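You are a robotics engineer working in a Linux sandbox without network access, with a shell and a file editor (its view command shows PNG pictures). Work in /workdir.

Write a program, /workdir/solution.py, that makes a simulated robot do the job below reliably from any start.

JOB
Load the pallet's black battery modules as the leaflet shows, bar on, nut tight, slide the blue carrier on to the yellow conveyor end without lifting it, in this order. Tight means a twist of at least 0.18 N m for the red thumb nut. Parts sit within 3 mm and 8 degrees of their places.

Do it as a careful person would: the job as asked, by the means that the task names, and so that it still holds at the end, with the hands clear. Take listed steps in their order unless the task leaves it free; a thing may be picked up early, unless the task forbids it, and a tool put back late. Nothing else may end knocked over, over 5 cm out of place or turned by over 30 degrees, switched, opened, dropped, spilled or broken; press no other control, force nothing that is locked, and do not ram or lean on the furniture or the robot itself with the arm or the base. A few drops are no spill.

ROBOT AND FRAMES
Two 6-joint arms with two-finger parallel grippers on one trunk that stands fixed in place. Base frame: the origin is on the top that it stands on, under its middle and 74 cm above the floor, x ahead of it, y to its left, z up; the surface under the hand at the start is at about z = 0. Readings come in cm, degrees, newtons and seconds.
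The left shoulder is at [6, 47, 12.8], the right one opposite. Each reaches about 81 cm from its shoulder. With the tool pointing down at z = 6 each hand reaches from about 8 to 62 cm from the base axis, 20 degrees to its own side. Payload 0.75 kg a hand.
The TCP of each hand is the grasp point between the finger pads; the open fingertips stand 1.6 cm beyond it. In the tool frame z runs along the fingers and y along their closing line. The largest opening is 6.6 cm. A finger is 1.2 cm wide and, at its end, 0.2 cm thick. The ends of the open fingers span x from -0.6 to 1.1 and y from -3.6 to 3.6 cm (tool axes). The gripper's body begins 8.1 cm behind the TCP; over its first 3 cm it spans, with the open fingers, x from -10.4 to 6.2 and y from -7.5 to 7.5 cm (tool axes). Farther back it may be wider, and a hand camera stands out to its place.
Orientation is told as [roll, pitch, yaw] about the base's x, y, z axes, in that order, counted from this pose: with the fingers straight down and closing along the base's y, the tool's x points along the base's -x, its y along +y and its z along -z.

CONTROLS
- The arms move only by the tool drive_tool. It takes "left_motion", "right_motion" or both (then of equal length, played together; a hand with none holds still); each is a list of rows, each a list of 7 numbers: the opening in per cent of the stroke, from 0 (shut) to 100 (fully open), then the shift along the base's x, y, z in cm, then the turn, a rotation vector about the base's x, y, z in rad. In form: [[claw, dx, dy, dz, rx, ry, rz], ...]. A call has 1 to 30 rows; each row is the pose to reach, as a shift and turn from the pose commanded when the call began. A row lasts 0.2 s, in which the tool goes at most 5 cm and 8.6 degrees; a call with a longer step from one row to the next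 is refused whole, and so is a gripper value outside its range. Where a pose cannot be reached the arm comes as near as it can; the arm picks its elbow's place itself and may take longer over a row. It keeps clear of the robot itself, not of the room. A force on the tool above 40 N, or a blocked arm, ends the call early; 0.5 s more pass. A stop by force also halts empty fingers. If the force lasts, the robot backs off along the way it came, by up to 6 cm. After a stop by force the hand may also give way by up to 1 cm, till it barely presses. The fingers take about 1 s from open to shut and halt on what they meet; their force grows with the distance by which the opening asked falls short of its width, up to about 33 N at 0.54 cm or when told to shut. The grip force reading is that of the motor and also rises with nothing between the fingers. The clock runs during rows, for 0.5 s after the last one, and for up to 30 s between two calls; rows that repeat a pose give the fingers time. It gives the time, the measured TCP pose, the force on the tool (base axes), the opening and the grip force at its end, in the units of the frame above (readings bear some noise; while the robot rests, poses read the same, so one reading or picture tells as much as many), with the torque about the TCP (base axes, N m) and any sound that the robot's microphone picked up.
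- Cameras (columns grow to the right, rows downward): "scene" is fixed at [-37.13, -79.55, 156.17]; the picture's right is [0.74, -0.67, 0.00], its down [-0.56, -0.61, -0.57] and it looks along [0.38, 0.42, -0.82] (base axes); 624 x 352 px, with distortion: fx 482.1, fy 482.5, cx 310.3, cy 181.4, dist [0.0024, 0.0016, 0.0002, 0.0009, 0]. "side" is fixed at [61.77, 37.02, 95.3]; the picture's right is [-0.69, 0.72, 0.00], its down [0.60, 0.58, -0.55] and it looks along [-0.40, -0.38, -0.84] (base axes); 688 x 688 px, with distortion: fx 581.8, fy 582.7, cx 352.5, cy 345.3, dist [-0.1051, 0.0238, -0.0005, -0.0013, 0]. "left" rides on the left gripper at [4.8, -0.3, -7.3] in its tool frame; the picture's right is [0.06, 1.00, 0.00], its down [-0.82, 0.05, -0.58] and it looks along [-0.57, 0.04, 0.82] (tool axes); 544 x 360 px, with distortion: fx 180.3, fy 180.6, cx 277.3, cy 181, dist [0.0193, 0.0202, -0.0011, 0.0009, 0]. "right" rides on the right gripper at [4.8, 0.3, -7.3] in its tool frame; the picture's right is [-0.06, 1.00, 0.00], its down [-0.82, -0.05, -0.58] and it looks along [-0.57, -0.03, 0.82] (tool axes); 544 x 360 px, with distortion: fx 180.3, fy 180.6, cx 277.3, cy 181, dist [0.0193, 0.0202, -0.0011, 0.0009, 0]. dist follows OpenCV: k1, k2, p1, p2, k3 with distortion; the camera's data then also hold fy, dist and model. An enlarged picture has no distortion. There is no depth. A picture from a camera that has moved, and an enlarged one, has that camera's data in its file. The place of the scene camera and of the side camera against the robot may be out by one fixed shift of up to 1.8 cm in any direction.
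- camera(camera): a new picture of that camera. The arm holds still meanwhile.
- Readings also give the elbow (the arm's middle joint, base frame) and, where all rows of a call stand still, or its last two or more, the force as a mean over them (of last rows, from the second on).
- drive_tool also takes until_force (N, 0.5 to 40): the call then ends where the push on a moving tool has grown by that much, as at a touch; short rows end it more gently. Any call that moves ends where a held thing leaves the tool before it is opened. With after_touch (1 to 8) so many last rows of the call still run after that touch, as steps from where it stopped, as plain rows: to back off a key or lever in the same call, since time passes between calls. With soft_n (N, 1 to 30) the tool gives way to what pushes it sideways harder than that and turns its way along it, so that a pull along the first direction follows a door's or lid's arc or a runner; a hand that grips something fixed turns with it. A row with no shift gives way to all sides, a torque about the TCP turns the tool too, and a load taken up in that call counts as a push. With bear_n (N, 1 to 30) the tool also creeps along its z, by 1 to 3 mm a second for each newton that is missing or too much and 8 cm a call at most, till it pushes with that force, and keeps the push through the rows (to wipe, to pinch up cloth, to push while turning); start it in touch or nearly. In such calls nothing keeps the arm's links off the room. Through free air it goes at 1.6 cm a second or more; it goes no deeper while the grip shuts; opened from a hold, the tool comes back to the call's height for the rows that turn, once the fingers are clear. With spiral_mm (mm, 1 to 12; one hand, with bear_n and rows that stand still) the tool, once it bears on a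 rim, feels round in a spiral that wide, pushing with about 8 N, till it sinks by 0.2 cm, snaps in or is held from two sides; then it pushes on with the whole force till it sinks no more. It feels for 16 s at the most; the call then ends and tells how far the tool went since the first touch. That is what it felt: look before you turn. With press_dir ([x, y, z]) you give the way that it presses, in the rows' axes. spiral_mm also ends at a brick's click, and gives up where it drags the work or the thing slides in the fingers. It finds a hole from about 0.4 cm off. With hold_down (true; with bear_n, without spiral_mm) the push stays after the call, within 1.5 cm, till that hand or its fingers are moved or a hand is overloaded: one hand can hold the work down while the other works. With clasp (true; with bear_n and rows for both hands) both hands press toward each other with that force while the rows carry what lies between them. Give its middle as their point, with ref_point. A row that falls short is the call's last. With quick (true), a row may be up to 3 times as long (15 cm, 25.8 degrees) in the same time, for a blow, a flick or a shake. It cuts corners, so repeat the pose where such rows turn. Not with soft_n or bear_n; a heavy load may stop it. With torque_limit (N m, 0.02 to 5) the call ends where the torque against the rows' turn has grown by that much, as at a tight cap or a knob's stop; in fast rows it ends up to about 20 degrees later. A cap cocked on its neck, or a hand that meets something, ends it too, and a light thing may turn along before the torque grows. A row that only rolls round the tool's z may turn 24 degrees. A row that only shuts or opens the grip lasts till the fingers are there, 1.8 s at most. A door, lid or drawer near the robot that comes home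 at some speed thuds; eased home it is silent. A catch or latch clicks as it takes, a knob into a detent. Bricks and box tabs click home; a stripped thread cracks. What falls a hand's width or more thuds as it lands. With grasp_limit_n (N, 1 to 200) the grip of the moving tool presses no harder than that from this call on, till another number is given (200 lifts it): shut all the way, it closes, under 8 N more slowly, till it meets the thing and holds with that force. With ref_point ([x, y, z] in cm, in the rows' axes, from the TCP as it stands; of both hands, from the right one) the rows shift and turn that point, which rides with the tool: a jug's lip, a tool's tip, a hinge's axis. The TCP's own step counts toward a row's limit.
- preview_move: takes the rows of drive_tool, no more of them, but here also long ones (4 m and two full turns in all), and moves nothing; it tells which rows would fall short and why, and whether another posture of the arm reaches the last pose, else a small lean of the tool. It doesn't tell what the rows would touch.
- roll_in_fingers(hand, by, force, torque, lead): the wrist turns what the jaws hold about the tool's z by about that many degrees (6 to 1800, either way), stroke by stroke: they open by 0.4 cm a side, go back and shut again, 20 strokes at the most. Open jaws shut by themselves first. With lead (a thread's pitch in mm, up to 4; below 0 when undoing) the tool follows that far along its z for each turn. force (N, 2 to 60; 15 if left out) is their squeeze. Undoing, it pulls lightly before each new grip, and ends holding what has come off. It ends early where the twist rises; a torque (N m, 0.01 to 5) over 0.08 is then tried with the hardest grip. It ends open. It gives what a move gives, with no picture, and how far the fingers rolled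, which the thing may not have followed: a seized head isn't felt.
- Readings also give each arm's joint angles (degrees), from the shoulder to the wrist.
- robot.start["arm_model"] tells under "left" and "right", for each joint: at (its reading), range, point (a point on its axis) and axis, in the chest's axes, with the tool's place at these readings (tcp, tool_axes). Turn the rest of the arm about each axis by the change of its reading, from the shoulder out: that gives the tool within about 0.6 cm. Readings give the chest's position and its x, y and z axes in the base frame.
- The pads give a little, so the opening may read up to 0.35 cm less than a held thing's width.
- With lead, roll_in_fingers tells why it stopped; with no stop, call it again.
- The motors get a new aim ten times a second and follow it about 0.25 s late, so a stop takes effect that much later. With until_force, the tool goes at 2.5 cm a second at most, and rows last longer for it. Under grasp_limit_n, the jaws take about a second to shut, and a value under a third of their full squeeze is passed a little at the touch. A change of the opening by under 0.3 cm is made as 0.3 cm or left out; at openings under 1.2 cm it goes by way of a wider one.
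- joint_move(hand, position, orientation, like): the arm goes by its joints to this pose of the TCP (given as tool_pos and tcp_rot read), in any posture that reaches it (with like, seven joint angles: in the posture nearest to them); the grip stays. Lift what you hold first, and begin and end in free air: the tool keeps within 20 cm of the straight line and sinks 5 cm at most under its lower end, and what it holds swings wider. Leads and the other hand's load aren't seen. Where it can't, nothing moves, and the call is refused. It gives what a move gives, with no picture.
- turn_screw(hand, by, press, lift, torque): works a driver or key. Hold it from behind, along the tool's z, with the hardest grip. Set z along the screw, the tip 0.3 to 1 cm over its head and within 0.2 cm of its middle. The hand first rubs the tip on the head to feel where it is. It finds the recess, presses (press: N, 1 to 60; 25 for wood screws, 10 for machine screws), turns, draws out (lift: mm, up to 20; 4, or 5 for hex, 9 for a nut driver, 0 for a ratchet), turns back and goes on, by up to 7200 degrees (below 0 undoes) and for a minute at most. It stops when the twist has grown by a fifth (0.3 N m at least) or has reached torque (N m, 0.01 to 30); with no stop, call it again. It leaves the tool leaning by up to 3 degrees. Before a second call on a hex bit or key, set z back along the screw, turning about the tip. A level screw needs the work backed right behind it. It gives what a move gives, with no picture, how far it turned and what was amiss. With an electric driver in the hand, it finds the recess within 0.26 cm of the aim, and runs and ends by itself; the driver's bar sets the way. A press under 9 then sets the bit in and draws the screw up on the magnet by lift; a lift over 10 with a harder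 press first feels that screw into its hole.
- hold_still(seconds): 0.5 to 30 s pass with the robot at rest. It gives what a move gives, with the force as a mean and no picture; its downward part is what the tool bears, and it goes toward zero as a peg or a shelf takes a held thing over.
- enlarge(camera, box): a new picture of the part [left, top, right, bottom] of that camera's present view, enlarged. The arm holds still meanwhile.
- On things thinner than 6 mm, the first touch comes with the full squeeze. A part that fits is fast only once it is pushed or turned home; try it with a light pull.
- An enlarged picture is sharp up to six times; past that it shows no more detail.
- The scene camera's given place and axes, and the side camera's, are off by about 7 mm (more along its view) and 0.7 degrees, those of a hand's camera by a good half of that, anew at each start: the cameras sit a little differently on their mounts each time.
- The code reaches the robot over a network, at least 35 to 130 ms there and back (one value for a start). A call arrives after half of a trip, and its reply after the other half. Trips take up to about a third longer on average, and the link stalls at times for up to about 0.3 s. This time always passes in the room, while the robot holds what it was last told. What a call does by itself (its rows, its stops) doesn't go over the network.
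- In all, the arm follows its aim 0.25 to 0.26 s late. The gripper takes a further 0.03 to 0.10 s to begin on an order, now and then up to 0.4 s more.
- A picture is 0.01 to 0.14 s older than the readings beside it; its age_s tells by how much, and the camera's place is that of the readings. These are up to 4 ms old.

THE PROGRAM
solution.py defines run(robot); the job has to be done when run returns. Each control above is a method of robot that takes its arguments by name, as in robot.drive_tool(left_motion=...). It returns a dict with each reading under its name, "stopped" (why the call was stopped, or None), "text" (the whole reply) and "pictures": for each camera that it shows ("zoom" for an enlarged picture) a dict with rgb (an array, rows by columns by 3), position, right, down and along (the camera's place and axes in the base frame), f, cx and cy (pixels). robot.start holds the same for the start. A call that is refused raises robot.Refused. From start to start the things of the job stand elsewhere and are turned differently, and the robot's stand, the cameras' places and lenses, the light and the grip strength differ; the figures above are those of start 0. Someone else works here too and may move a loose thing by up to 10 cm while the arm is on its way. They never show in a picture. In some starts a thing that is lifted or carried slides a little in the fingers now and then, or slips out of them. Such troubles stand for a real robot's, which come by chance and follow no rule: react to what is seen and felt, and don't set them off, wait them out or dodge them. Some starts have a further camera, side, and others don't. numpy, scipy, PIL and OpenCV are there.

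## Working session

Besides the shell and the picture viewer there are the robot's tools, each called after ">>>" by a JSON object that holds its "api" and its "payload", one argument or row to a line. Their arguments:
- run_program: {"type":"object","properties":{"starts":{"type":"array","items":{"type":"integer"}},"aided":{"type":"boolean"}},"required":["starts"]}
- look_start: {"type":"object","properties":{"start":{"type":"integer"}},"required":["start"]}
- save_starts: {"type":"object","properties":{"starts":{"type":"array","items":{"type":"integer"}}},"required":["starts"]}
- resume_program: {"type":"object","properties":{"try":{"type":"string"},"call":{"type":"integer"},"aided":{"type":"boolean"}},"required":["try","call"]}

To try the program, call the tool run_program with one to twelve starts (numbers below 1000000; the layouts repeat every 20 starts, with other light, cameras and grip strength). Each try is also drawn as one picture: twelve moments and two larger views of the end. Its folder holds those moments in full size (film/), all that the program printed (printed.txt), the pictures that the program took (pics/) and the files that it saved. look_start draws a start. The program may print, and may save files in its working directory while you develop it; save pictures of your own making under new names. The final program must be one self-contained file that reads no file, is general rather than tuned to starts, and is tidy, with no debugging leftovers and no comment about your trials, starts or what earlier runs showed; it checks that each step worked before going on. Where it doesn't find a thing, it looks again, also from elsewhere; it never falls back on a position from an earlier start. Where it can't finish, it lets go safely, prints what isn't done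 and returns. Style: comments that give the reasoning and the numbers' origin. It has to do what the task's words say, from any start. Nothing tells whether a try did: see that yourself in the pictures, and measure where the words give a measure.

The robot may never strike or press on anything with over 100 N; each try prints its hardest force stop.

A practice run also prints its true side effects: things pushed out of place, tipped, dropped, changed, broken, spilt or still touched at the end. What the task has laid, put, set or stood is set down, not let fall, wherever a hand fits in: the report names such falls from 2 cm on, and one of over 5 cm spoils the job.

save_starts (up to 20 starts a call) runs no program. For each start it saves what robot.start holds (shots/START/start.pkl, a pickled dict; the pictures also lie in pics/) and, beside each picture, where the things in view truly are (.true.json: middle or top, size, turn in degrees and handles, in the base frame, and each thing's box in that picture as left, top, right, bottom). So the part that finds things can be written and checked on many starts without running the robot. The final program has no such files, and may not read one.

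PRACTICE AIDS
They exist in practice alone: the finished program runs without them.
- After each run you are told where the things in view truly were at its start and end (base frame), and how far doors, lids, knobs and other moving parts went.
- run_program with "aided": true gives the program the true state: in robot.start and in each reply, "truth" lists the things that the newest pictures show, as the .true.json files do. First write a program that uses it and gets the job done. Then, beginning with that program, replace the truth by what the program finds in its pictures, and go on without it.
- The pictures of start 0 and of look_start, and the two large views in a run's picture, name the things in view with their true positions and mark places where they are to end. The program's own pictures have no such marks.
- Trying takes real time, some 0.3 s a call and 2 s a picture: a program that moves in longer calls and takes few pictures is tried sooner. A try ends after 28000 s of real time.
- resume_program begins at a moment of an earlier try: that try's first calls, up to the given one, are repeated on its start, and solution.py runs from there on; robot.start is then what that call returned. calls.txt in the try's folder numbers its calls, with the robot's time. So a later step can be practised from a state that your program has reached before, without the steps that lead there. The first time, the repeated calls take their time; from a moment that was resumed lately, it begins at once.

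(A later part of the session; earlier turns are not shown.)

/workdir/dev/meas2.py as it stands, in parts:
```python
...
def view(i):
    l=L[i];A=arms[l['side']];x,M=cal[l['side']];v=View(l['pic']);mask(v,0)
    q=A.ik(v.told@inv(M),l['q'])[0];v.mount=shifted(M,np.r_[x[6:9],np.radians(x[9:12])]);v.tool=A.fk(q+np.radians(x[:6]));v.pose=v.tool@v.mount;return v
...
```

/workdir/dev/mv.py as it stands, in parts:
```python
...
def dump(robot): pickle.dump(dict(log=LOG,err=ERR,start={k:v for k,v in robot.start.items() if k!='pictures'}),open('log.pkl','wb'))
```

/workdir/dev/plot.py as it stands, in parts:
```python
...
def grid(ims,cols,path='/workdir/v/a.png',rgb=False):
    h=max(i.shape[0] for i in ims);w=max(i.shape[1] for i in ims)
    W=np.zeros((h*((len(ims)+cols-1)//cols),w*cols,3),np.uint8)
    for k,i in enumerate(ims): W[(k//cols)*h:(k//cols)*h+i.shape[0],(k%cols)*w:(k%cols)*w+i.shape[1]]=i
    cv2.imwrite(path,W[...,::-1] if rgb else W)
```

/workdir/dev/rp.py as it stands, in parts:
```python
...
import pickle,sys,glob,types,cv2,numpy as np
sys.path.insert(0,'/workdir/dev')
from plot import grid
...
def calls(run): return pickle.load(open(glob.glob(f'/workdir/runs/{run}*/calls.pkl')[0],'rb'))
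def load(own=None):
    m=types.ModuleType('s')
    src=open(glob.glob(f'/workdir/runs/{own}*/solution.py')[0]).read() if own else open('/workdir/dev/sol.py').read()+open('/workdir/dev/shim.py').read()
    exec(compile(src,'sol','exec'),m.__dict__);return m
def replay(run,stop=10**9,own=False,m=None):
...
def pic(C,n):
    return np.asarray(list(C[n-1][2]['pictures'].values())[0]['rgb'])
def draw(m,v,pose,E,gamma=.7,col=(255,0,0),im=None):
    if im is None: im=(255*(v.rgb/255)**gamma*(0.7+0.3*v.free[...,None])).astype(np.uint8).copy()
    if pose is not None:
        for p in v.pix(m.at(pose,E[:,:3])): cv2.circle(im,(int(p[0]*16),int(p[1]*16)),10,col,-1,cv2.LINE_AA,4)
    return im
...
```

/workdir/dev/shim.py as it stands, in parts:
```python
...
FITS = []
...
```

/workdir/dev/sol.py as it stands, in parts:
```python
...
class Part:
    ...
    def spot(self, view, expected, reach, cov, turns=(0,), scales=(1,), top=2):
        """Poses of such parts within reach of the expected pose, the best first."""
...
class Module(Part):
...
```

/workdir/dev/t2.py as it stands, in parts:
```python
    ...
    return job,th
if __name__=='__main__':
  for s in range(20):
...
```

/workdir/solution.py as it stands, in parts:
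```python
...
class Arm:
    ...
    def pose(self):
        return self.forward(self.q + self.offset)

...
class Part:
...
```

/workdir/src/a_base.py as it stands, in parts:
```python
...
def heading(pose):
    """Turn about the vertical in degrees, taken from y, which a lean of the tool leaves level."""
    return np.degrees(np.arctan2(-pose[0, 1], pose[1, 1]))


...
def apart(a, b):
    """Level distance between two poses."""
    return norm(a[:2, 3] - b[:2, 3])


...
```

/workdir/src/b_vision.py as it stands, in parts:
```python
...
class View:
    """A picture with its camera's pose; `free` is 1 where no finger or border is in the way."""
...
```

```bash
cd /workdir && cat runs/008_start31/printed.txt; sed -n 45,52p runs/008_start31/calls.txt | cut -c1-400; ls runs/008_start31/pics | head -50; python3 - <<'E'
import sys; sys.path.insert(0,'dev')
from rp import *
s,C=calls('008_start31')
print(C[48][1]); print(C[48][2]['text'][:1500])
for t in C[98][2]['truth']['things'] if isinstance(C[98][2]['truth'],dict) else C[98][2]['truth']: print(t)
grid([pic(C,n) for n in (63,68,75,80,84,86)],3,rgb=True)
E
```

```text
Calibrated on 10 pictures, with a misfit of 0.6 sigma.
Stopped: a module won't go into its pocket. Not done: loading the modules, putting the bar on, tightening the nut, sliding the carrier.
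45 70.5 s drive_tool
46 70.6 s enlarge
47 72.5 s drive_tool
48 74.3 s drive_tool
49 75.9 s drive_tool
50 79.5 s drive_tool
51 83.1 s drive_tool
52 83.2 s enlarge
000_left.json
000_left.png
000_right.json
000_right.png
000_scene.json
000_scene.png
000_side.json
000_side.png
005_left.json
005_left.png
007_zoom.json
007_zoom.png
009_zoom.json
009_zoom.png
010_zoom.json
010_zoom.png
013_zoom.json
013_zoom.png
015_zoom.json
015_zoom.png
018_zoom.json
018_zoom.png
022_zoom.json
022_zoom.png
023_zoom.json
023_zoom.png
025_zoom.json
025_zoom.png
028_zoom.json
028_zoom.png
030_zoom.json
030_zoom.png
033_zoom.json
033_zoom.png
037_left.json
037_left.png
039_zoom.json
039_zoom.png
041_zoom.json
041_zoom.png
044_zoom.json
044_zoom.png
049_zoom.json
049_zoom.png
056_zoom.json
056_zoom.png
064_zoom.json
064_zoom.png
071_zoom.json
071_zoom.png
{'right_motion': [[56.06060606060606, 0.0645571725200611, 0.41737672207795384, 3.507218400720486, 0.043307580983289934, -0.009367100076975037, -3.305010210592355e-05], [56.06060606060606, 0.027170729514736536, 0.2928163774992516, 6.442949395491585, 0.043813369353841954, -0.010308307086829517, 5.085800474154978e-05], [56.06060606060606, -0.00974825544998481, 0.16133828639376624, 9.370056793955705, 0.04421793686018774, -0.011105908915844969, 9.1908945577409e-06], [56.06060606060606, -0.03419220724310179, 0.09271715541962422, 10.840084223383084, 0.0444966325624061, -0.011708013945776903, -0.00015983357950619188], [56.06060606060606, 1.6290982008062471, -0.787539789870193, 10.380001408396236, 0.03558356694623331, -0.012256511223585499, 0.002985869640088526], [56.06060606060606, 5.058944257387502, -2.1419448334657165, 10.384917982102746, 0.03422665819042773, -0.015462496116829814, 0.004975483104308454], [56.06060606060606, 8.491012654554652, -3.4942783803110107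, 10.399577750954197, 0.03257786478467844, -0.01840676660194966, 0.006981295704423515], [56.06060606060606, 12.097880353349304, -4.513286015792472, 9.347993569957996, 0.007573959084586276, -0.00887972453049295, 0.008946849022834746], [56.06060606060606, 15.5562602811086, -5.880841724606833, 9.36856123963313, 0.0066651948704003735, -0.0094404034885845, 0.010905394256985942], [56.06060606060606, 17.281693897651238, -6.565111005546168, 9.383152181800195, 0.00623614596537258, -0.00979732767997477, 0.011830015095108764], [56.06060606060606, 17.159281082786993, -6.74201731240125, 8.611898052631819, -0.0009170176785439801, -0.004780354052511707, 0.012033218849693035], [56.06060606060606, 17.159281082786993, -6.74201731240125, 8.611898052631819, -0.0009170176785439801, -0.004780354052511707, 0.012033218849693035]]}
t: 75.9
left_tool_pos: [24.22, 41.08, 27.58]
left_tcp_rot: [-1.9, 0.8, 3.0]
left_ft_force: [1.2, -0.4, -1.8]
left_torque: [0.02, -0.1, 0.04]
left_grip_width: 5.45
left_finger_force: 0.1
left_joint angles: [15.8, -30.8, 0.0, 109.4, 2.1, 101.5, 19.2]
left_elbow: [-3.8, 49.8, 41.62]
right_tool_pos: [15.73, -3.44, 16.46]
right_tcp_rot: [-0.6, -0.8, 44.4]
right_ft_force: [0.9, 2.9, -0.6]
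right_torque: [0.11, 0.04, 0.01]
right_grip_width: 3.71
right_finger_force: 0.1
right_joint angles: [77.8, 17.4, 0.0, 78.7, -0.9, 83.5, 33.5]
right_elbow: [9.09, -32.7, 39.6]
right joints allow a turn about the tool's z of: [140.0, -200.0]
chest position: [-0.02, 0.01, 12.8]
chest axes: [[1.0, 0.0, 0.0], [0.0, 1.0, 0.0], [0.0, 0.0, 1.0]]
stopped in row 5 (right hand): the held thing left the tool; the commanded pose is now the measured one
{'name': 'compact battery module', 'centre': [38.9, 46.0, 8.3], 'size': [4.6, 4.6, 8.6], 'yaw': -115.0, 'tilt': 0, 'foot_top_z': [4.0, 12.6]}
{'name': 'compact battery module', 'centre': [38.0, 39.3, 8.3], 'size': [4.6, 4.6, 8.6], 'yaw': -67.0, 'tilt': 0, 'foot_top_z': [4.0, 12.6]}
{'name': 'compact battery module', 'centre': [31.6, -9.8, 9.7], 'size': [4.6, 4.6, 8.6], 'yaw': -89.0, 'tilt': 0, 'foot_top_z': [5.4, 14.0]}
{'name': 'compact battery module', 'centre': [31.6, -3.4, 9.7], 'size': [4.6, 4.6, 8.6], 'yaw': -90.0, 'tilt': 0, 'foot_top_z': [5.4, 14.0]}
{'name': 'compact battery module', 'centre': [30.0, 47.3, 8.3], 'size': [4.6, 4.6, 8.6], 'yaw': -84.0, 'tilt': 0, 'foot_top_z': [4.0, 12.6]}
{'name': 'compact battery module', 'centre': [28.9, 40.6, 8.3], 'size': [4.6, 4.6, 8.6], 'yaw': -94.0, 'tilt': 0, 'foot_top_z': [4.0, 12.6]}
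{'name': 'compact battery module', 'centre': [28.1, 33.9, 8.3], 'size': [4.6, 4.6, 8.6], 'yaw': -116.0, 'tilt': 0, 'foot_top_z': [4.0, 12.6]}
{'name': 'compact battery module', 'centre': [27.1, 27.1, 8.3], 'size': [4.6, 4.6, 8.6], 'yaw': -126.0, 'tilt': 0, 'foot_top_z': [4.0, 12.6]}
{'name': 'hold-down bar', 'centre': [40.2, -26.9, 5.5], 'size': [24.4, 5.0, 1.0], 'yaw': -88.0, 'tilt': 0, 'foot_top_z': [5.0, 6.0]}
{'name': 'red thumb nut', 'centre': [40.9, -43.4, 5.7], 'size': [3.0, 3.0, 1.4], 'yaw': -88.0, 'tilt': 0, 'foot_top_z': [5.0, 6.4]}
{'name': 'blue carrier', 'centre': [27.5, 0.0, 10.4], 'size': [27.0, 15.0, 12.3], 'yaw': -90.0, 'tilt': 0, 'foot_top_z': [4.2, 16.5]}
{'name': 'conveyor roller', 'centre': [27.5, -14.3, 3.0], 'moves': 'turns', 'axis': [1.0, 0.0, 0.0], 'pivot': [27.5, -14.3, 3.0], 'now': 0.0, 'shut_open': [0.0, 360.0]}
{'name': 'conveyor roller', 'centre': [27.5, -19.3, 3.0], 'moves': 'turns', 'axis': [1.0, 0.0, 0.0], 'pivot': [27.5, -19.3, 3.0], 'now': 0.0, 'shut_open': [0.0, 360.0]}
{'name': 'conveyor roller', 'centre': [27.5, -24.4, 3.0], 'moves': 'turns', 'axis': [1.0, 0.0, 0.0], 'pivot': [27.5, -24.4, 3.0], 'now': 0.0, 'shut_open': [0.0, 360.0]}
{'name': 'shallow cardboard tray', 'centre': [33.0, 36.6, 5.0], 'size': [29.0, 18.4, 2.8], 'yaw': -98.0, 'tilt': 0, 'foot_top_z': [3.6, 6.4]}
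{'name': 'quarter pallet', 'centre': [33.0, 36.6, 1.8], 'size': [29.6, 19.0, 3.6], 'yaw': -98.0, 'tilt': 0, 'foot_top_z': [0.0, 3.6]}
```

View /workdir/v/a.png

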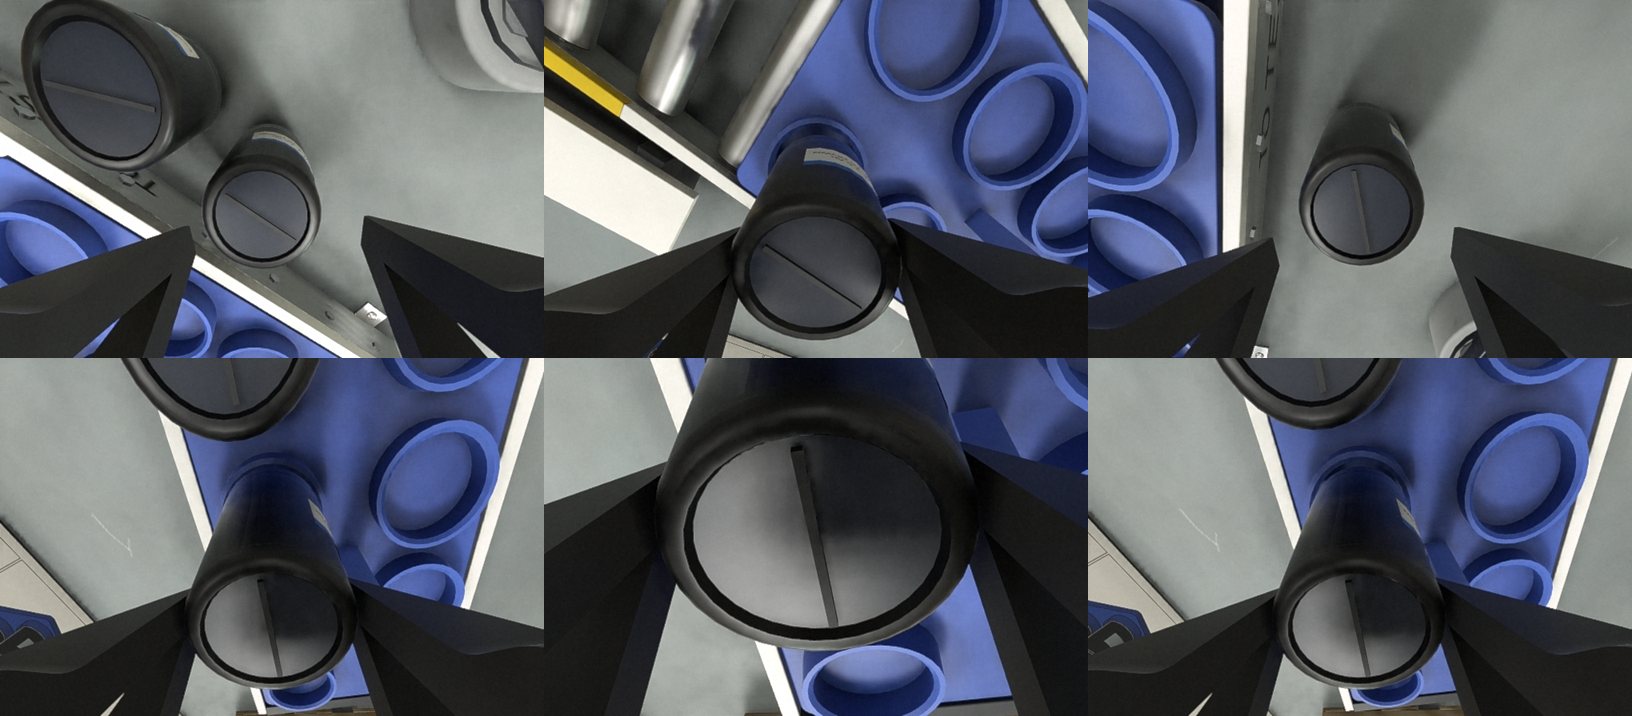

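View /workdir/runs/008_start31/film.png

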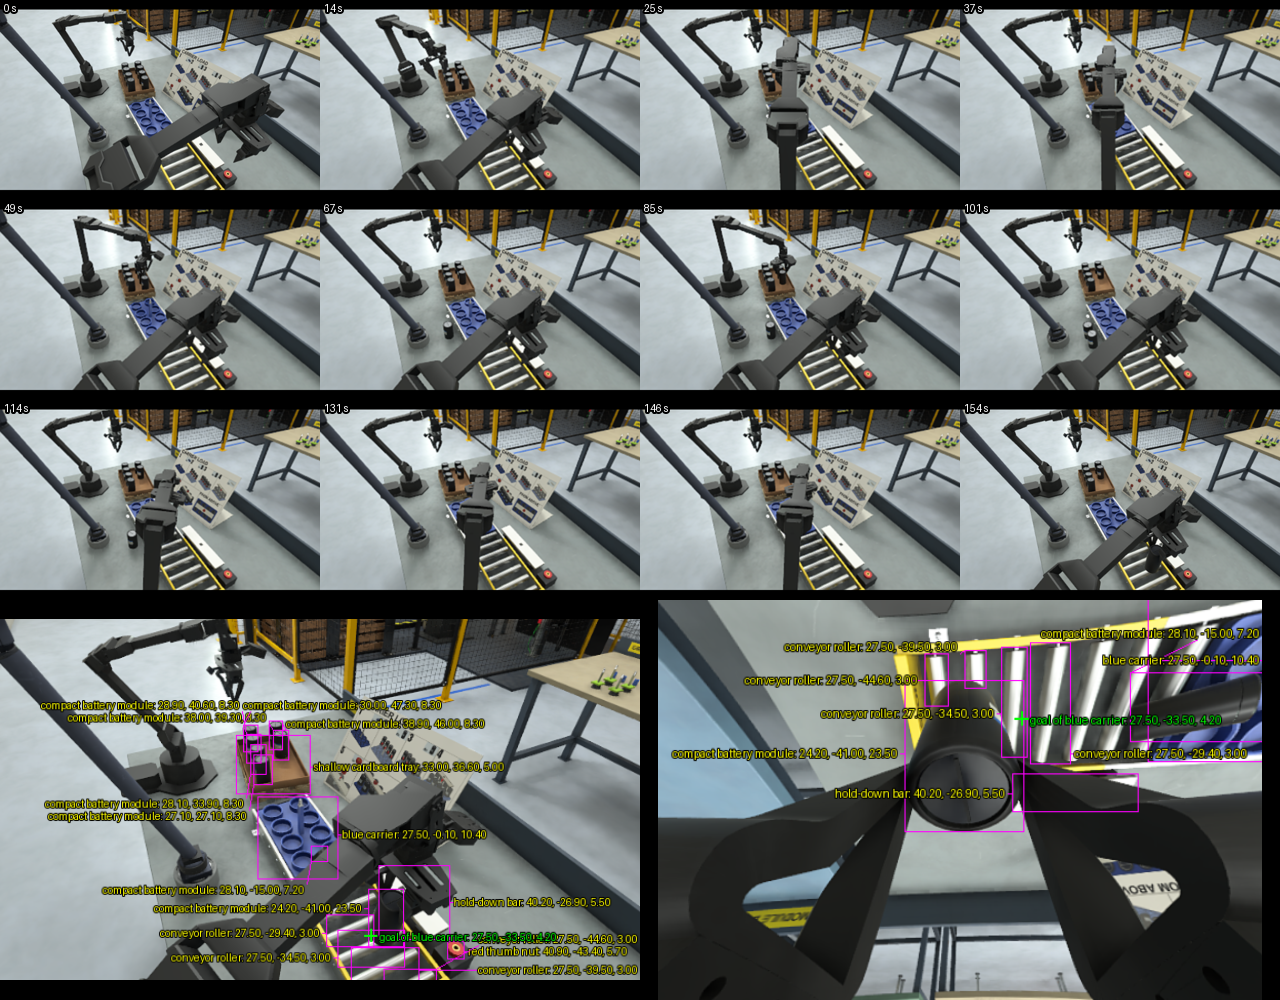

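```bash
cd /workdir && ls runs/008_start31/film; python3 - <<'E'
import sys; sys.path.insert(0,'dev')
from rp import *
s,C=calls('008_start31')
for n in (46,52,57,63):
    th=C[n-1][2]['truth']; th=th['things'] if isinstance(th,dict) else th
    print(n,[(t['centre'],t['yaw'],t['tilt']) for t in th if 'module' in t['name'] and t['centre'][1]<20])
for n in range(48,58):
    th=C[n-1][2].get('truth'); 
    print(n, C[n-1][0], [k for k in C[n-1][2] if 'sound' in k.lower()], [l for l in C[n-1][2]['text'].split('\n') if not l.startswith(('left','right','chest'))][:4])
import glob
F=sorted(glob.glob('runs/008_start31/film/*'))
ims=[cv2.imread(f)[...,::-1] for f in F[5:9]]
print(ims[0].shape)
grid([cv2.resize(i[100:300,100:400],None,fx=2.5,fy=2.5) for i in ims]+[pic(C,57)],2,rgb=True)
E
```

```text
00_0s.png
01_14s.png
02_25s.png
03_37s.png
04_49s.png
05_67s.png
06_85s.png
07_101s.png
08_114s.png
09_131s.png
10_146s.png
11_154s.png
46 [([14.2, -3.3, 4.3], -90.0, 0)]
52 [([15.3, -3.9, 4.3], -77.0, 0)]
57 [([14.2, -3.0, 5.8], -89.0, 0), ([13.9, -7.9, 4.3], -64.0, 0)]
63 [([14.1, -3.4, 4.3], -87.0, 0), ([14.0, -9.6, 4.3], -64.0, 0)]
48 drive_tool [] ['t: 74.3']
49 drive_tool [] ['t: 75.9', 'stopped in row 5 (right hand): the held thing left the tool; the commanded pose is now the measured one']
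50 drive_tool [] ['t: 79.5']
51 drive_tool [] ['t: 83.1']
52 enlarge [] ['1.64 times; it has an f, cx and cy of its own']
53 drive_tool [] ['t: 84.9']
54 drive_tool [] ['t: 85.9']
55 drive_tool [] ['t: 87.3']
56 drive_tool [] ['t: 91.8']
57 enlarge [] ['2.92 times; it has an f, cx and cy of its own']
(400, 640, 3)
```

View /workdir/v/a.png

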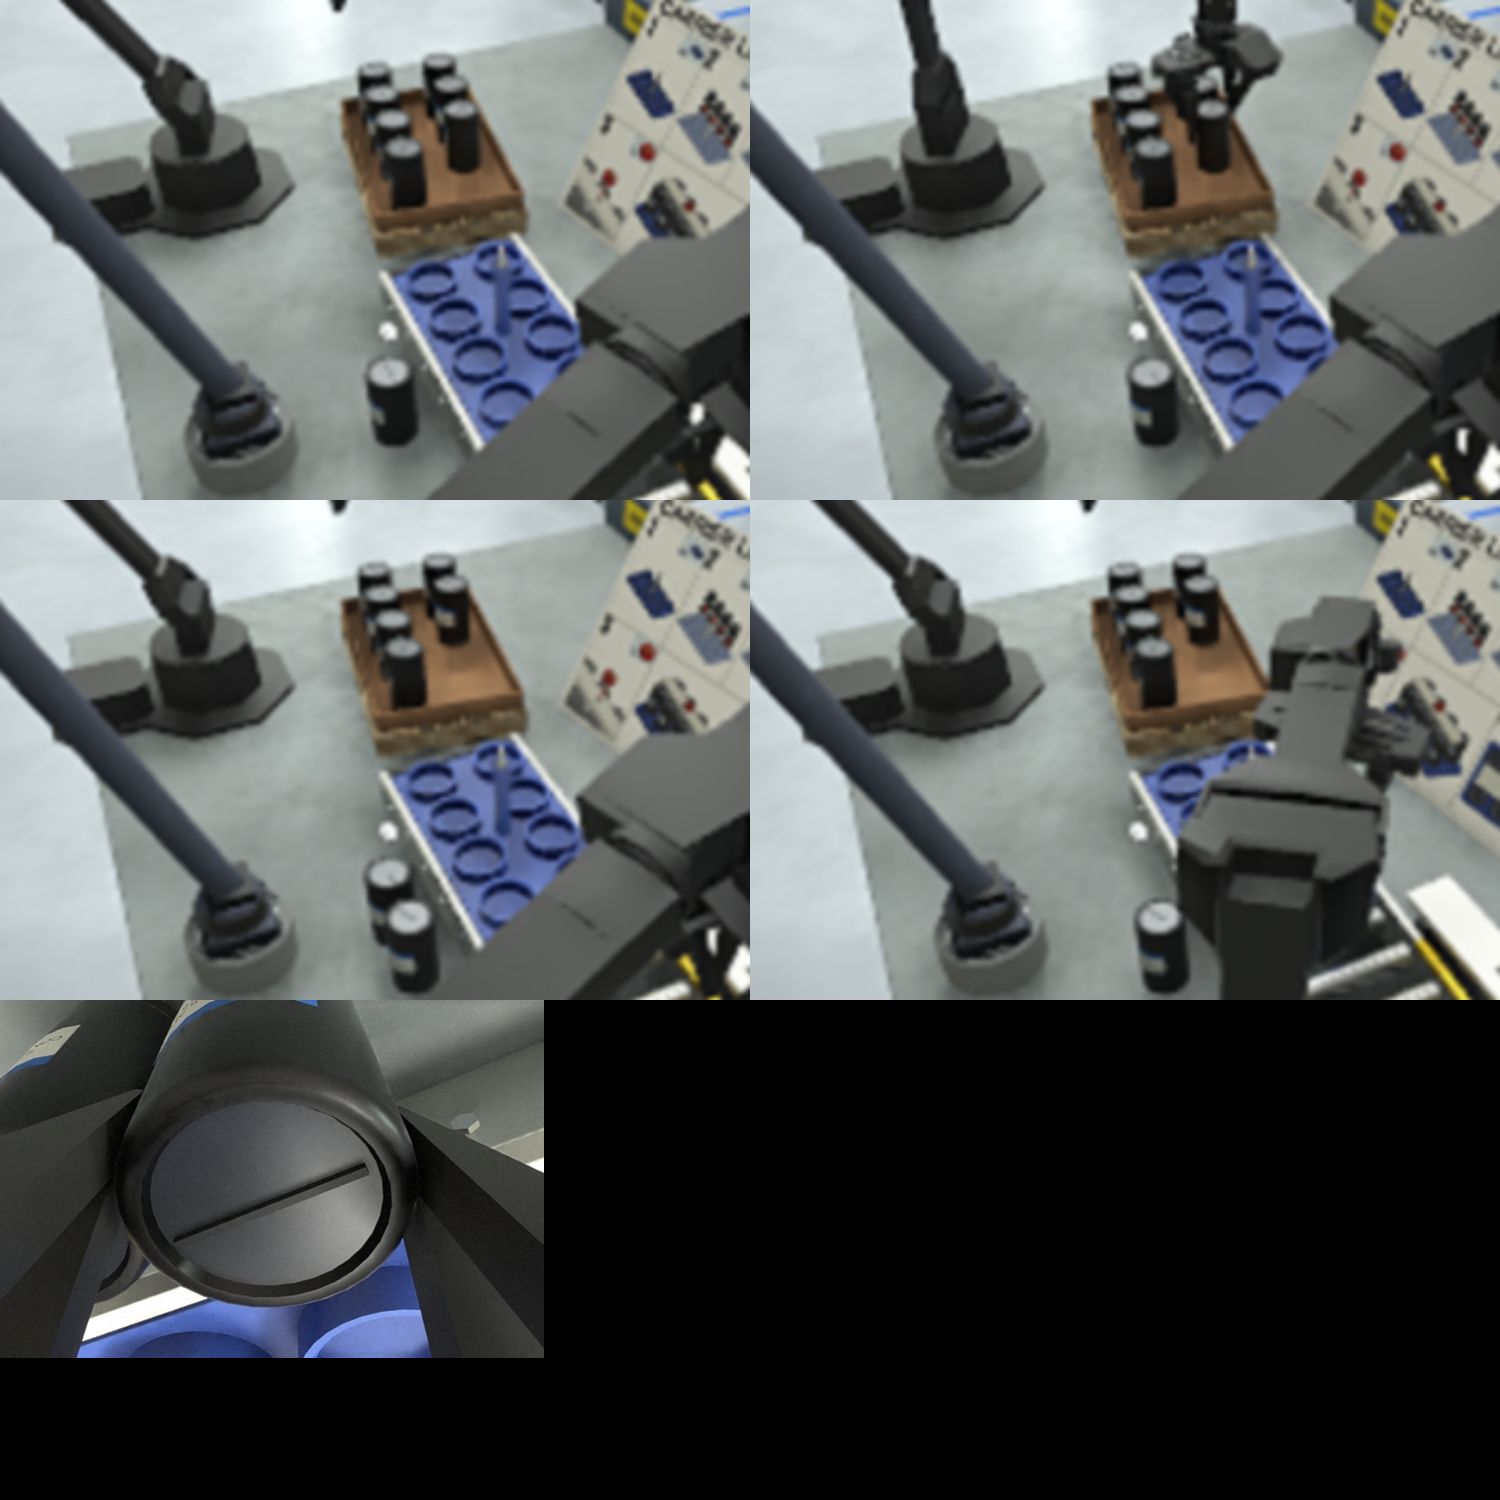

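```bash
cd /workdir && tail -32 runs/008_start26/log.txt | cut -c1-220; grep -c None runs/008_start26/log.txt; grep "see_held" runs/008_start26/log.txt | cut -c1-200
```

```text
[137] move l t=213 to [28.4  14.46 15.13] h-42.5 t1.3 err [ 0.12 -0.23  0.27] 0.5deg F[-2.   3.7 -2. ] w4.51
[138] move l t=214 to [28.4  14.46 15.13] h-42.5 t1.3 err [ 0.09 -0.19  0.2 ] 0.4deg F[ 0.1 -1.1 -1.4] w4.51
[139] move l t=215 to [28.4  14.46 15.13] h-42.5 t1.3 err [ 0.07 -0.05  0.06] 0.3deg F[ 1.9 -1.7 -0.2] w4.51
[140] move l t=216 to [28.4  14.46 12.61] h-42.5 t1.3 err [0.03 0.03 0.31] 0.3deg F[ 0.8 -1.9 14.5] w4.51
[141] see_held module 64/1.00 63/0.98 12/0.21 [28.3  14.85 14.12] h0.1 t0.6 inhand [ 0.32  0.13 -1.19] d[-0.02  0.01 -0.01] [ 0.3  0.5 -0. ]| err [-0.24  0.13  0.12] trueyaw 0 tilt 1
[142] grip l 5.5 -> 5.49 f0.0
[143] move l t=220 to [28.35 14.6  16.61] h-42.5 t1.4 err [-0.07  0.08 -0.03] 0.5deg F[ 0.1 -0.4 -1.7] w5.49
[144] move l t=222 to [25.01 41.   27.  ] h-0.0 t0.0 err [-0.24  0.14  0.3 ] 0.8deg F[ 3.2 -1.3  1.8] w5.49
[145] move r t=224 to [ 33.72 -31.    32.  ] h30.0 t15.0 err [ 0.1  -0.08 -0.12] 0.3deg F[-3.7 -1.8 -1.5] w5.49
[147] move r t=227 to [ 47.72 -13.87  22.  ] h38.5 t6.0 err [-0.17  0.06 -0.03] 0.3deg F[-6.1 -4.6 -3.6] w5.49
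[148] note bar 88/1.00 72/0.82 46/0.96 39/0.58 39/0.58 36/0.64 36/0.64 39/0.47
        [ 48.38 -13.3    6.05] h-8.3 t0.0| err [-0.22  0.2   0.05] trueyaw -9 tilt 0
[148] note bar 33/0.34 19/1.00 19/1.00 19/0.83 19/0.83 22/0.24 21/0.23 19/0.45
[149] move r t=232 to [ 48.36 -13.48   9.68] h81.7 t18.0 err [-0.21 -0.17 -0.01] 0.5deg F[0.1 0.2 1.8] w5.88
[150] note bar 70/0.88 65/0.81 34/0.71 32/0.40 32/0.40 32/0.40 15/0.23 15/0.23
        [ 48.38 -13.36   6.03] h-8.2 t0.0| err [-0.22  0.14  0.03] trueyaw -9 tilt 0
[151] move r t=234 to [ 48.35 -13.54   6.25] h81.8 t18.0 err [ 0.03 -0.01 -0.13] 0.3deg F[2.3 1.8 1.9] w5.88
[152] grip r 4.1 -> 4.97 f25.3
[153] move r t=239 to [27.7   7.17 19.08] h90.1 t17.7 err [-0.05  0.12  0.3 ] 0.5deg F[-3.4 -8.6 -4.6] w4.97
[154] see_held bar 52/0.71 49/0.67 28/0.39 None
[156] move r t=241 to [32.31  4.68 19.08] h90.1 t17.7 err [-0.07 -0.26 -0.72] 0.6deg F[ 3.1  5.1 -0.6] w4.97
[157] move r t=242 to [32.31  4.68 18.18] h90.1 t17.7 err [ 0.13 -0.01  0.17] 0.5deg F[3.3 5.1 1.4] w4.97
[158] move r t=243 to [32.31  4.68 18.18] h90.1 t17.7 err [-0.05  0.01  0.15] 0.3deg F[ 0.2 -0.1  0.4] w4.97
[159] move r t=244 to [32.31  4.68 16.57] h90.1 t17.7 err [-0.03  0.16  0.3 ] 0.2deg F[3.9 7.4 1.6] w4.97
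[160] see_held bar 49/0.72 41/0.60 27/0.40 28/0.42 None
[161] move r t=246 to [32.31  4.68 16.57] h90.1 t17.7 err [ 0.2  -0.19 -0.6 ] 0.3deg F[5.7 8.6 1.1] w4.97
[162] move r t=247 to [32.31  4.68 16.57] h90.1 t17.7 err [ 0.1  -0.2  -0.32] 0.3deg F[ 3.   4.1 -0.8] w4.97
[163] move r t=248 to [32.31  4.68 16.57] h90.1 t17.7 err [ 0.08 -0.11 -0.22] 0.2deg F[-1.8 -4.3 -2.2] w4.97
[164] move r t=249 to [32.31  4.68 16.57] h90.1 t17.7 err [-0.03  0.15  0.4 ] 0.5deg F[-3.5 -5.6 -4.2] w4.97
[165] move r t=250 to [32.31  4.68 14.87] h90.1 t17.7 err [-0.04  0.19  0.95] 1.1deg F[4.6 8.  3.5] w4.97
[166] see_held bar 49/0.73 46/0.70 25/0.37 None
[167] move r t=255 to [ 25.01 -41.    27.  ] h-0.0 t0.0 err [-0.15 -0.08  0.22] 1.3deg F[2.9 1.8 0.4] w4.97
3
[ 40] see_held module 65/1.00 65/1.00 11/0.17 [15.01 -2.6  10.31] h-1.0 t0.9 inhand [ 0.2   0.13 -1.16] d[-0.05  0.09 -0.13] [ 0.4 -0.3  1. ]| err [-0.08  0.13 -0.19] trueyaw -1 tilt 1
[ 50] see_held module 59/0.97 55/0.89 25/0.35 [36.11 -4.92 17.34] h3.1 t1.0 inhand [ 0.36  0.01 -0.98] d[ 0.02 -0.08  0.04] [-0.2 -0.6 -3. ]| err [-0.24  0.14  0.15] trueyaw 2 tilt 1
[ 53] see_held module 58/0.82 56/0.78 6/0.13 [36.2  -4.88 14.12] h0.1 t1.1 inhand [ 0.37  0.03 -0.98] d[0.01 0.01 0.  ] [ 0.5 -0.8  0.1]| err [-0.12  0.15  0.12] trueyaw -1 tilt 0
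[ 62] see_held module 70/0.97 69/0.96 23/0.41 18/0.32 [36.08  1.61 17.22] h1.1 t0.2 inhand [-0.57  0.11 -0.99] d[-0.1  -0.04 -0.1 ] [-0.5 -0.1 -0.9]| err [-0.21  0.2   0.02] trueyaw 0 tilt 0
[ 66] see_held module 63/0.88 61/0.85 19/0.35 [36.28  1.9  14.01] h-1.1 t0.3 inhand [-0.6   0.12 -0.99] d[-0.03  0.01 -0.  ] [0.4 0.6 0.9]| err [-0.2   0.19  0.01] trueyaw -1 tilt 0
[ 74] see_held module 62/1.00 63/1.00 12/0.27 [36.4   8.65 17.2 ] h-0.1 t1.2 inhand [ 0.1   0.13 -1.21] d[-0.07  0.08 -0.08] [ 0.5 -0.4 -0.1]| err [-0.17  0.1   0.11] trueyaw 0 tilt 1
[ 78] see_held module 66/1.00 63/0.95 10/0.21 [36.31  8.22 14.12] h0.3 t0.4 inhand [ 0.06  0.13 -1.21] d[-0.04  0.01 -0.  ] [-0.1  0.4  0. ]| err [-0.18  0.09  0.12] trueyaw 0 tilt 0
[ 86] see_held module 63/1.00 63/1.00 23/0.32 [36.1  15.04 17.13] h0.1 t0.7 inhand [ 0.31  0.12 -1.05] d[-0.04  0.07 -0.09] [-0.  -0.4 -0. ]| err [-0.3   0.08  0.13] trueyaw -1 tilt 1
[ 91] see_held module 64/1.00 60/0.94 14/0.22 [36.31 14.79 14.17] h0.2 t0.1 inhand [ 0.28  0.13 -1.06] d[-0.03  0.01 -0.01] [ 0.1  0.7 -0. ]| err [-0.3   0.09  0.17] trueyaw -1 tilt 0
[ 99] see_held module 67/0.97 66/0.96 15/0.36 [28.2  -4.96 16.82] h-0.8 t0.6 inhand [-0.43  0.14 -1.04] d[-0.06  0.02 -0.08] [ 0.5 -0.5  0.9]| err [-0.23  0.1  -0.08] trueyaw 0 tilt 1
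[103] see_held module 69/0.96 69/0.96 12/0.20 [28.33 -4.88 13.91] h0.3 t0.4 inhand [-0.44  0.14 -1.05] d[-0.01  0.01 -0.01] [-0.  -0.1 -0. ]| err [-0.14  0.21 -0.09] trueyaw 1 tilt 0
[112] see_held module 66/1.00 63/0.97 [28.28  1.58 16.77] h0.0 t1.3 inhand [-0.15  0.13 -1.04] d[-0.05  0.12 -0.03] [ 0.1 -0.5 -0. ]| err [-0.12  0.1   0.07] trueyaw -1 tilt 1
[116] see_held module 72/1.00 69/0.96 [28.37  1.7  14.16] h0.0 t0.4 inhand [-0.17  0.14 -1.03] d[-0.02  0.01  0.01] [ 0.1 -0.3 -0. ]| err [-0.15 -0.02  0.06] trueyaw -1 tilt 0
[125] see_held module 62/1.00 61/0.97 17/0.27 [28.34  8.43 17.02] h-0.0 t0.9 inhand [ 0.32  0.13 -1.1 ] d[-0.    0.13 -0.01] [-0.  -0.8  0. ]| err [-0.25  0.07  0.02] trueyaw 0 tilt 1
[128] see_held module 64/1.00 64/1.00 12/0.21 [28.26  8.17 14.06] h0.0 t0.1 inhand [ 0.29  0.15 -1.11] d[-0.03  0.01 -0.01] [0.3 0.7 0. ]| err [-0.14  0.07  0.06] trueyaw 0 tilt 0
[136] see_held module 63/1.00 63/1.00 30/0.42 23/0.32 [28.19 15.15 17.05] h0.0 t0.9 inhand [ 0.33  0.12 -1.18] d[-0.03  0.09 -0.17] [-0.1 -1.  -0. ]| err [-0.18  0.08  0.05] trueyaw 0 tilt 1
[141] see_held module 64/1.00 63/0.98 12/0.21 [28.3  14.85 14.12] h0.1 t0.6 inhand [ 0.32  0.13 -1.19] d[-0.02  0.01 -0.01] [ 0.3  0.5 -0. ]| err [-0.24  0.13  0.12] trueyaw 0 tilt 1
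[154] see_held bar 52/0.71 49/0.67 28/0.39 None
[160] see_held bar 49/0.72 41/0.60 27/0.40 28/0.42 None
[166] see_held bar 49/0.73 46/0.70 25/0.37 None
```

```bash
cd /workdir && python3 - <<'E'
import sys; sys.path.insert(0,'dev')
from rp import *
m=replay('008_start26',own=True)
s,C=calls('008_start26')
ims=[]
for n in (148,150,154,155,160,166):
    V=[x for x in m.VIEWS if x[0]==n]
    if V:
        _,v,f,E=max(V,key=lambda x:x[2].count)
        ims.append(draw(m,v,f.pose,E,1))
    else: ims.append(pic(C,n))
grid(ims,3,rgb=True)
for n in (154,160,166):
    th=C[n-1][2]['truth']; th=th['things'] if isinstance(th,dict) else th
    print(n,[(t['name'],t['centre'],t['yaw'],t['tilt']) for t in th if 'bar' in t['name'] or 'carrier' in t['name']])
E
```

```text
Calibrated on 10 pictures, with a misfit of 0.9 sigma.
Stopped: the bar won't go on. Not done: putting the bar on, tightening the nut, sliding the carrier.
154 [('hold-down bar', [27.8, 7.4, 19.0], -90.0, 0), ('blue carrier', [32.5, 4.8, 10.4], -90.0, 0)]
160 [('hold-down bar', [32.5, 5.0, 16.4], -90.0, 0), ('blue carrier', [32.5, 4.8, 10.4], -90.0, 0)]
166 [('hold-down bar', [32.4, 4.9, 15.4], -90.0, 1), ('blue carrier', [32.5, 4.8, 10.4], -90.0, 0)]
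```

View /workdir/v/a.png

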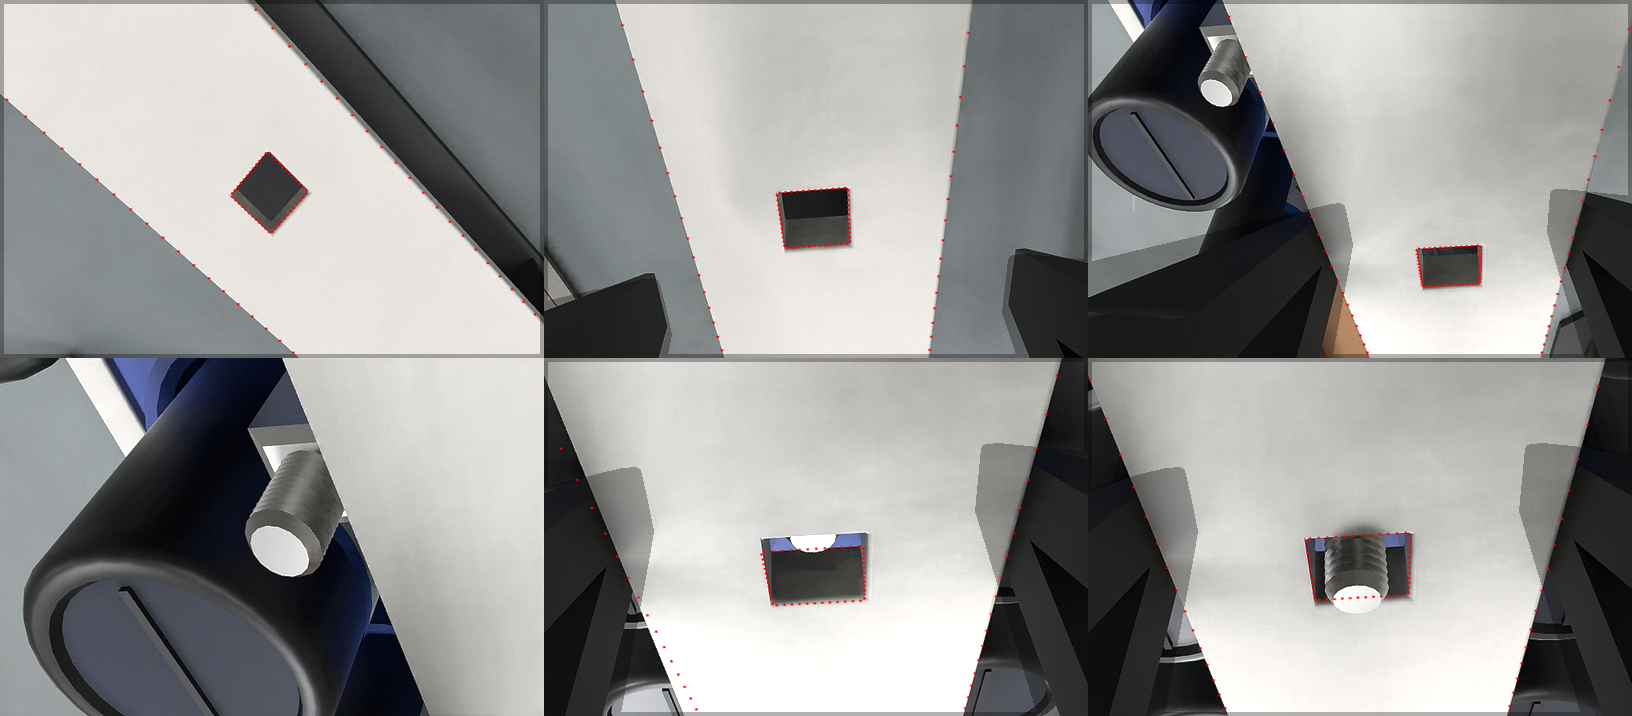

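```bash
cd /workdir && cat > dev/spots.py <<'E'
"""Collect the arguments of all Part.spot calls of a run (with its own code)."""
import sys; sys.path.insert(0,'/workdir/dev')
from rp import *
def collect(run):
    m=load(run); out=[]
    if not hasattr(m,'Part'): return out
    f=m.Part.spot
    def g(s,view,*a,**k):
        out.append((run,len(m.CALLS),s.name,view.pose.copy(),view.free.copy(),a,k)); return f(s,view,*a,**k)
    m.Part.spot=g
    replay(run,m=m); return out
if __name__=='__main__':
    for r in sys.argv[1:]:
        o=collect(r); pickle.dump(o,open(f'/workdir/v/spots_{r}.pkl','wb')); print(r,len(o))
E
python3 dev/spots.py 007_start3 008_start26 008_start31; grep -n "^class\|    def " runs/007_start3/solution.py | sed -n 1,80p | grep -i "lid\|module"
```

```text
007_start3 0
Calibrated on 10 pictures, with a misfit of 0.9 sigma.
Stopped: the bar won't go on. Not done: putting the bar on, tightening the nut, sliding the carrier.
008_start26 36
Calibrated on 10 pictures, with a misfit of 0.6 sigma.
Stopped: a module won't go into its pocket. Not done: loading the modules, putting the bar on, tightening the nut, sliding the carrier.
008_start31 19
769:    def find_lid(self, view, expected, reach, cov, scales=(1,)):
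775:    def note_modules(self, view, middle, reach, top=TRAY_TOP):
836:    def take_module(self, arm, module, target):
861:    def see_held_module(self, arm, in_hand, points=np.zeros((0, 3))):
868:    def put_module(self, arm, in_hand, target, pocket=None):
904:    def load_modules(self):
```

```bash
cd /workdir && cat > dev/evlid.py <<'E'
import sys; sys.path.insert(0,'/workdir/dev')
from rp import *
import glob,os
if not os.path.exists('/workdir/v/spots_007b.pkl'):
    m=load('007_start3'); out=[]
    cls=[c for c in vars(m).values() if isinstance(c,type) and 'find_lid' in vars(c)][0]
    f=cls.find_lid
    def g(s,view,expected,reach,cov,scales=(1,)):
        out.append(('007_start3',len(m.CALLS),'module',view.pose.copy(),view.free.copy(),(expected,reach,cov,(0,),scales),{'top':12 if reach>3 else 2})); return f(s,view,expected,reach,cov,scales)
    cls.find_lid=g; replay('007_start3',m=m); pickle.dump(out,open('/workdir/v/spots_007b.pkl','wb'))
S=[x for f in sorted(glob.glob('/workdir/v/spots_*.pkl')) for x in pickle.load(open(f,'rb')) if x[2]=='module']
m=load(); CC={}
B=cv2.GaussianBlur
CH={'blue':lambda v:v.bluish,'grey':lambda v:v.grey,'sum':lambda v:v.bluish+v.grey,'sum2':lambda v:0.6*v.bluish+1.5*v.grey,
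 'log':lambda v:40*np.log(np.maximum(0.6*v.bluish+v.grey,0)+8)}
res={c:[] for c in CH}
for run,n,_,pose,free,a,k in S:
    if run not in CC: CC[run]=calls(run)[1]
    rep=CC[run][n-1][2]; v=m.View(list(rep['pictures'].values())[0],pose); v.free=free
    th=rep['truth']; th=th['things'] if isinstance(th,dict) else th
    T=np.array([np.array(t['centre'])+(0,0,4.3) for t in th if 'module' in t['name']]); Y=[t['yaw']+90 for t in th if 'module' in t['name']]
    row=f'{run} {n:3d} r{a[1]:.0f} '
    for c,fn in CH.items():
        p=m.Module(); v.x=fn(v); p.channel='x'; m.FITS.clear()
        ps=p.spot(v,*a,**k); u=[]
        for q in ps:
            if all(m.apart(q,o)>3 for o in u): u.append(q)
        e=[(q[:3,3]-T[np.argmin(np.linalg.norm(T-q[:3,3],axis=1))]) for q in u]
        ye=[(m.heading(q)-Y[np.argmin(np.linalg.norm(T-q[:3,3],axis=1))]+90)%180-90 for q in u]
        best=max([f.count for f in m.FITS],default=0)
        res[c].append((len(u),best,max([np.linalg.norm(x) for x in e],default=0),max([abs(y) for y in ye],default=0),a[1]))
        row+=f'| {c} {len(u)} {best} {res[c][-1][2]:.2f} {res[c][-1][3]:.0f}'
    if len({r[-1][0] for r in res.values()})>1 or max(r[-1][3] for r in res.values())>4 or max(r[-1][2] for r in res.values())>.8: print(row)
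for c,r in res.items():
    r=np.array(r); h=r[:,4]<2; print(c,r[:,0].sum(),'held found',(r[h,0]>0).sum(),h.sum(),'mean count',r[h,1].mean(),'min',r[h,1].min(),'err',r[h,2].mean())
E
python3 dev/evlid.py
```

```text
Calibrated on 10 pictures, with a misfit of 0.7 sigma.
Stopped: a module won't go into its pocket. Not done: loading the modules.
007_start3  65 r2 | blue 1 72 0.56 0| grey 1 57 0.85 2| sum 1 72 0.57 0| sum2 1 56 0.83 1| log 1 62 0.60 0
007_start3  69 r2 | blue 1 72 0.58 0| grey 0 49 0.00 0| sum 0 51 0.00 0| sum2 0 53 0.00 0| log 0 43 0.00 0
007_start3 105 r2 | blue 1 69 0.81 0| grey 1 65 0.82 0| sum 1 72 0.82 0| sum2 1 71 0.82 0| log 1 70 0.83 0
008_start26  58 r11 | blue 1 72 0.31 0| grey 2 70 4.83 47| sum 2 72 6.16 31| sum2 2 72 4.88 47| log 1 72 0.38 0
008_start26  70 r11 | blue 1 72 0.38 0| grey 2 72 0.41 1| sum 2 72 0.41 1| sum2 2 72 0.41 1| log 2 72 0.43 1
008_start31  32 r14 | blue 2 72 0.48 1| grey 3 72 0.42 1| sum 3 72 0.42 1| sum2 4 72 11.75 87| log 3 72 0.43 1
008_start31  34 r14 | blue 4 72 0.52 0| grey 4 72 0.51 0| sum 4 72 0.50 0| sum2 5 72 0.51 0| log 4 72 0.50 1
008_start31  36 r11 | blue 1 71 0.34 0| grey 2 72 0.43 0| sum 2 72 0.43 0| sum2 2 72 0.43 0| log 2 72 0.44 0
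008_start31  52 r11 | blue 3 72 0.48 1| grey 2 72 0.46 1| sum 3 72 0.46 1| sum2 3 72 0.46 1| log 2 72 0.48 1
008_start31  80 r2 | blue 0 21 0.00 0| grey 1 51 0.14 1| sum 1 62 0.15 0| sum2 1 62 0.15 0| log 1 61 0.16 1
008_start31  84 r2 | blue 0 29 0.00 0| grey 1 67 0.14 5| sum 1 67 0.14 4| sum2 1 67 0.14 4| log 1 67 0.16 4
008_start31  86 r2 | blue 0 17 0.00 0| grey 1 56 0.17 6| sum 1 60 0.17 6| sum2 1 60 0.17 6| log 1 61 0.19 6
008_start31  91 r2 | blue 0 28 0.00 0| grey 1 67 0.17 4| sum 1 67 0.17 4| sum2 1 67 0.17 4| log 1 67 0.19 3
008_start31  93 r2 | blue 0 18 0.00 0| grey 1 56 0.11 2| sum 1 62 0.11 2| sum2 1 62 0.11 2| log 1 62 0.13 2
008_start31  99 r2 | blue 0 31 0.00 0| grey 1 67 0.11 1| sum 1 67 0.12 0| sum2 1 67 0.12 1| log 1 67 0.13 0
blue 72.0 held found 39 45 mean count 59.44444444444444 min 17.0 err 0.3778988021155688
grey 80.0 held found 44 45 mean count 63.266666666666666 min 49.0 err 0.3936552904244891
sum 81.0 held found 44 45 mean count 65.97777777777777 min 51.0 err 0.3870302405750844
sum2 83.0 held found 44 45 mean count 65.17777777777778 min 53.0 err 0.3935486843896658
log 79.0 held found 44 45 mean count 64.24444444444444 min 43.0 err 0.3938035921338294
```

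```bash
cd /workdir && python3 - <<'E'
import sys; sys.path.insert(0,'dev')
from rp import *
m=load()
ims=[]
for run,n in (('007_start3',69),('007_start3',65),('008_start31',86),('008_start26',58),('008_start26',70),('008_start31',32)):
    C=calls(run)[1]; p=pic(C,n).astype(float)
    ims.append((255*(p/255)**.6).astype(np.uint8))
grid(ims,3,rgb=True)
E
```

```text
(no output)
```

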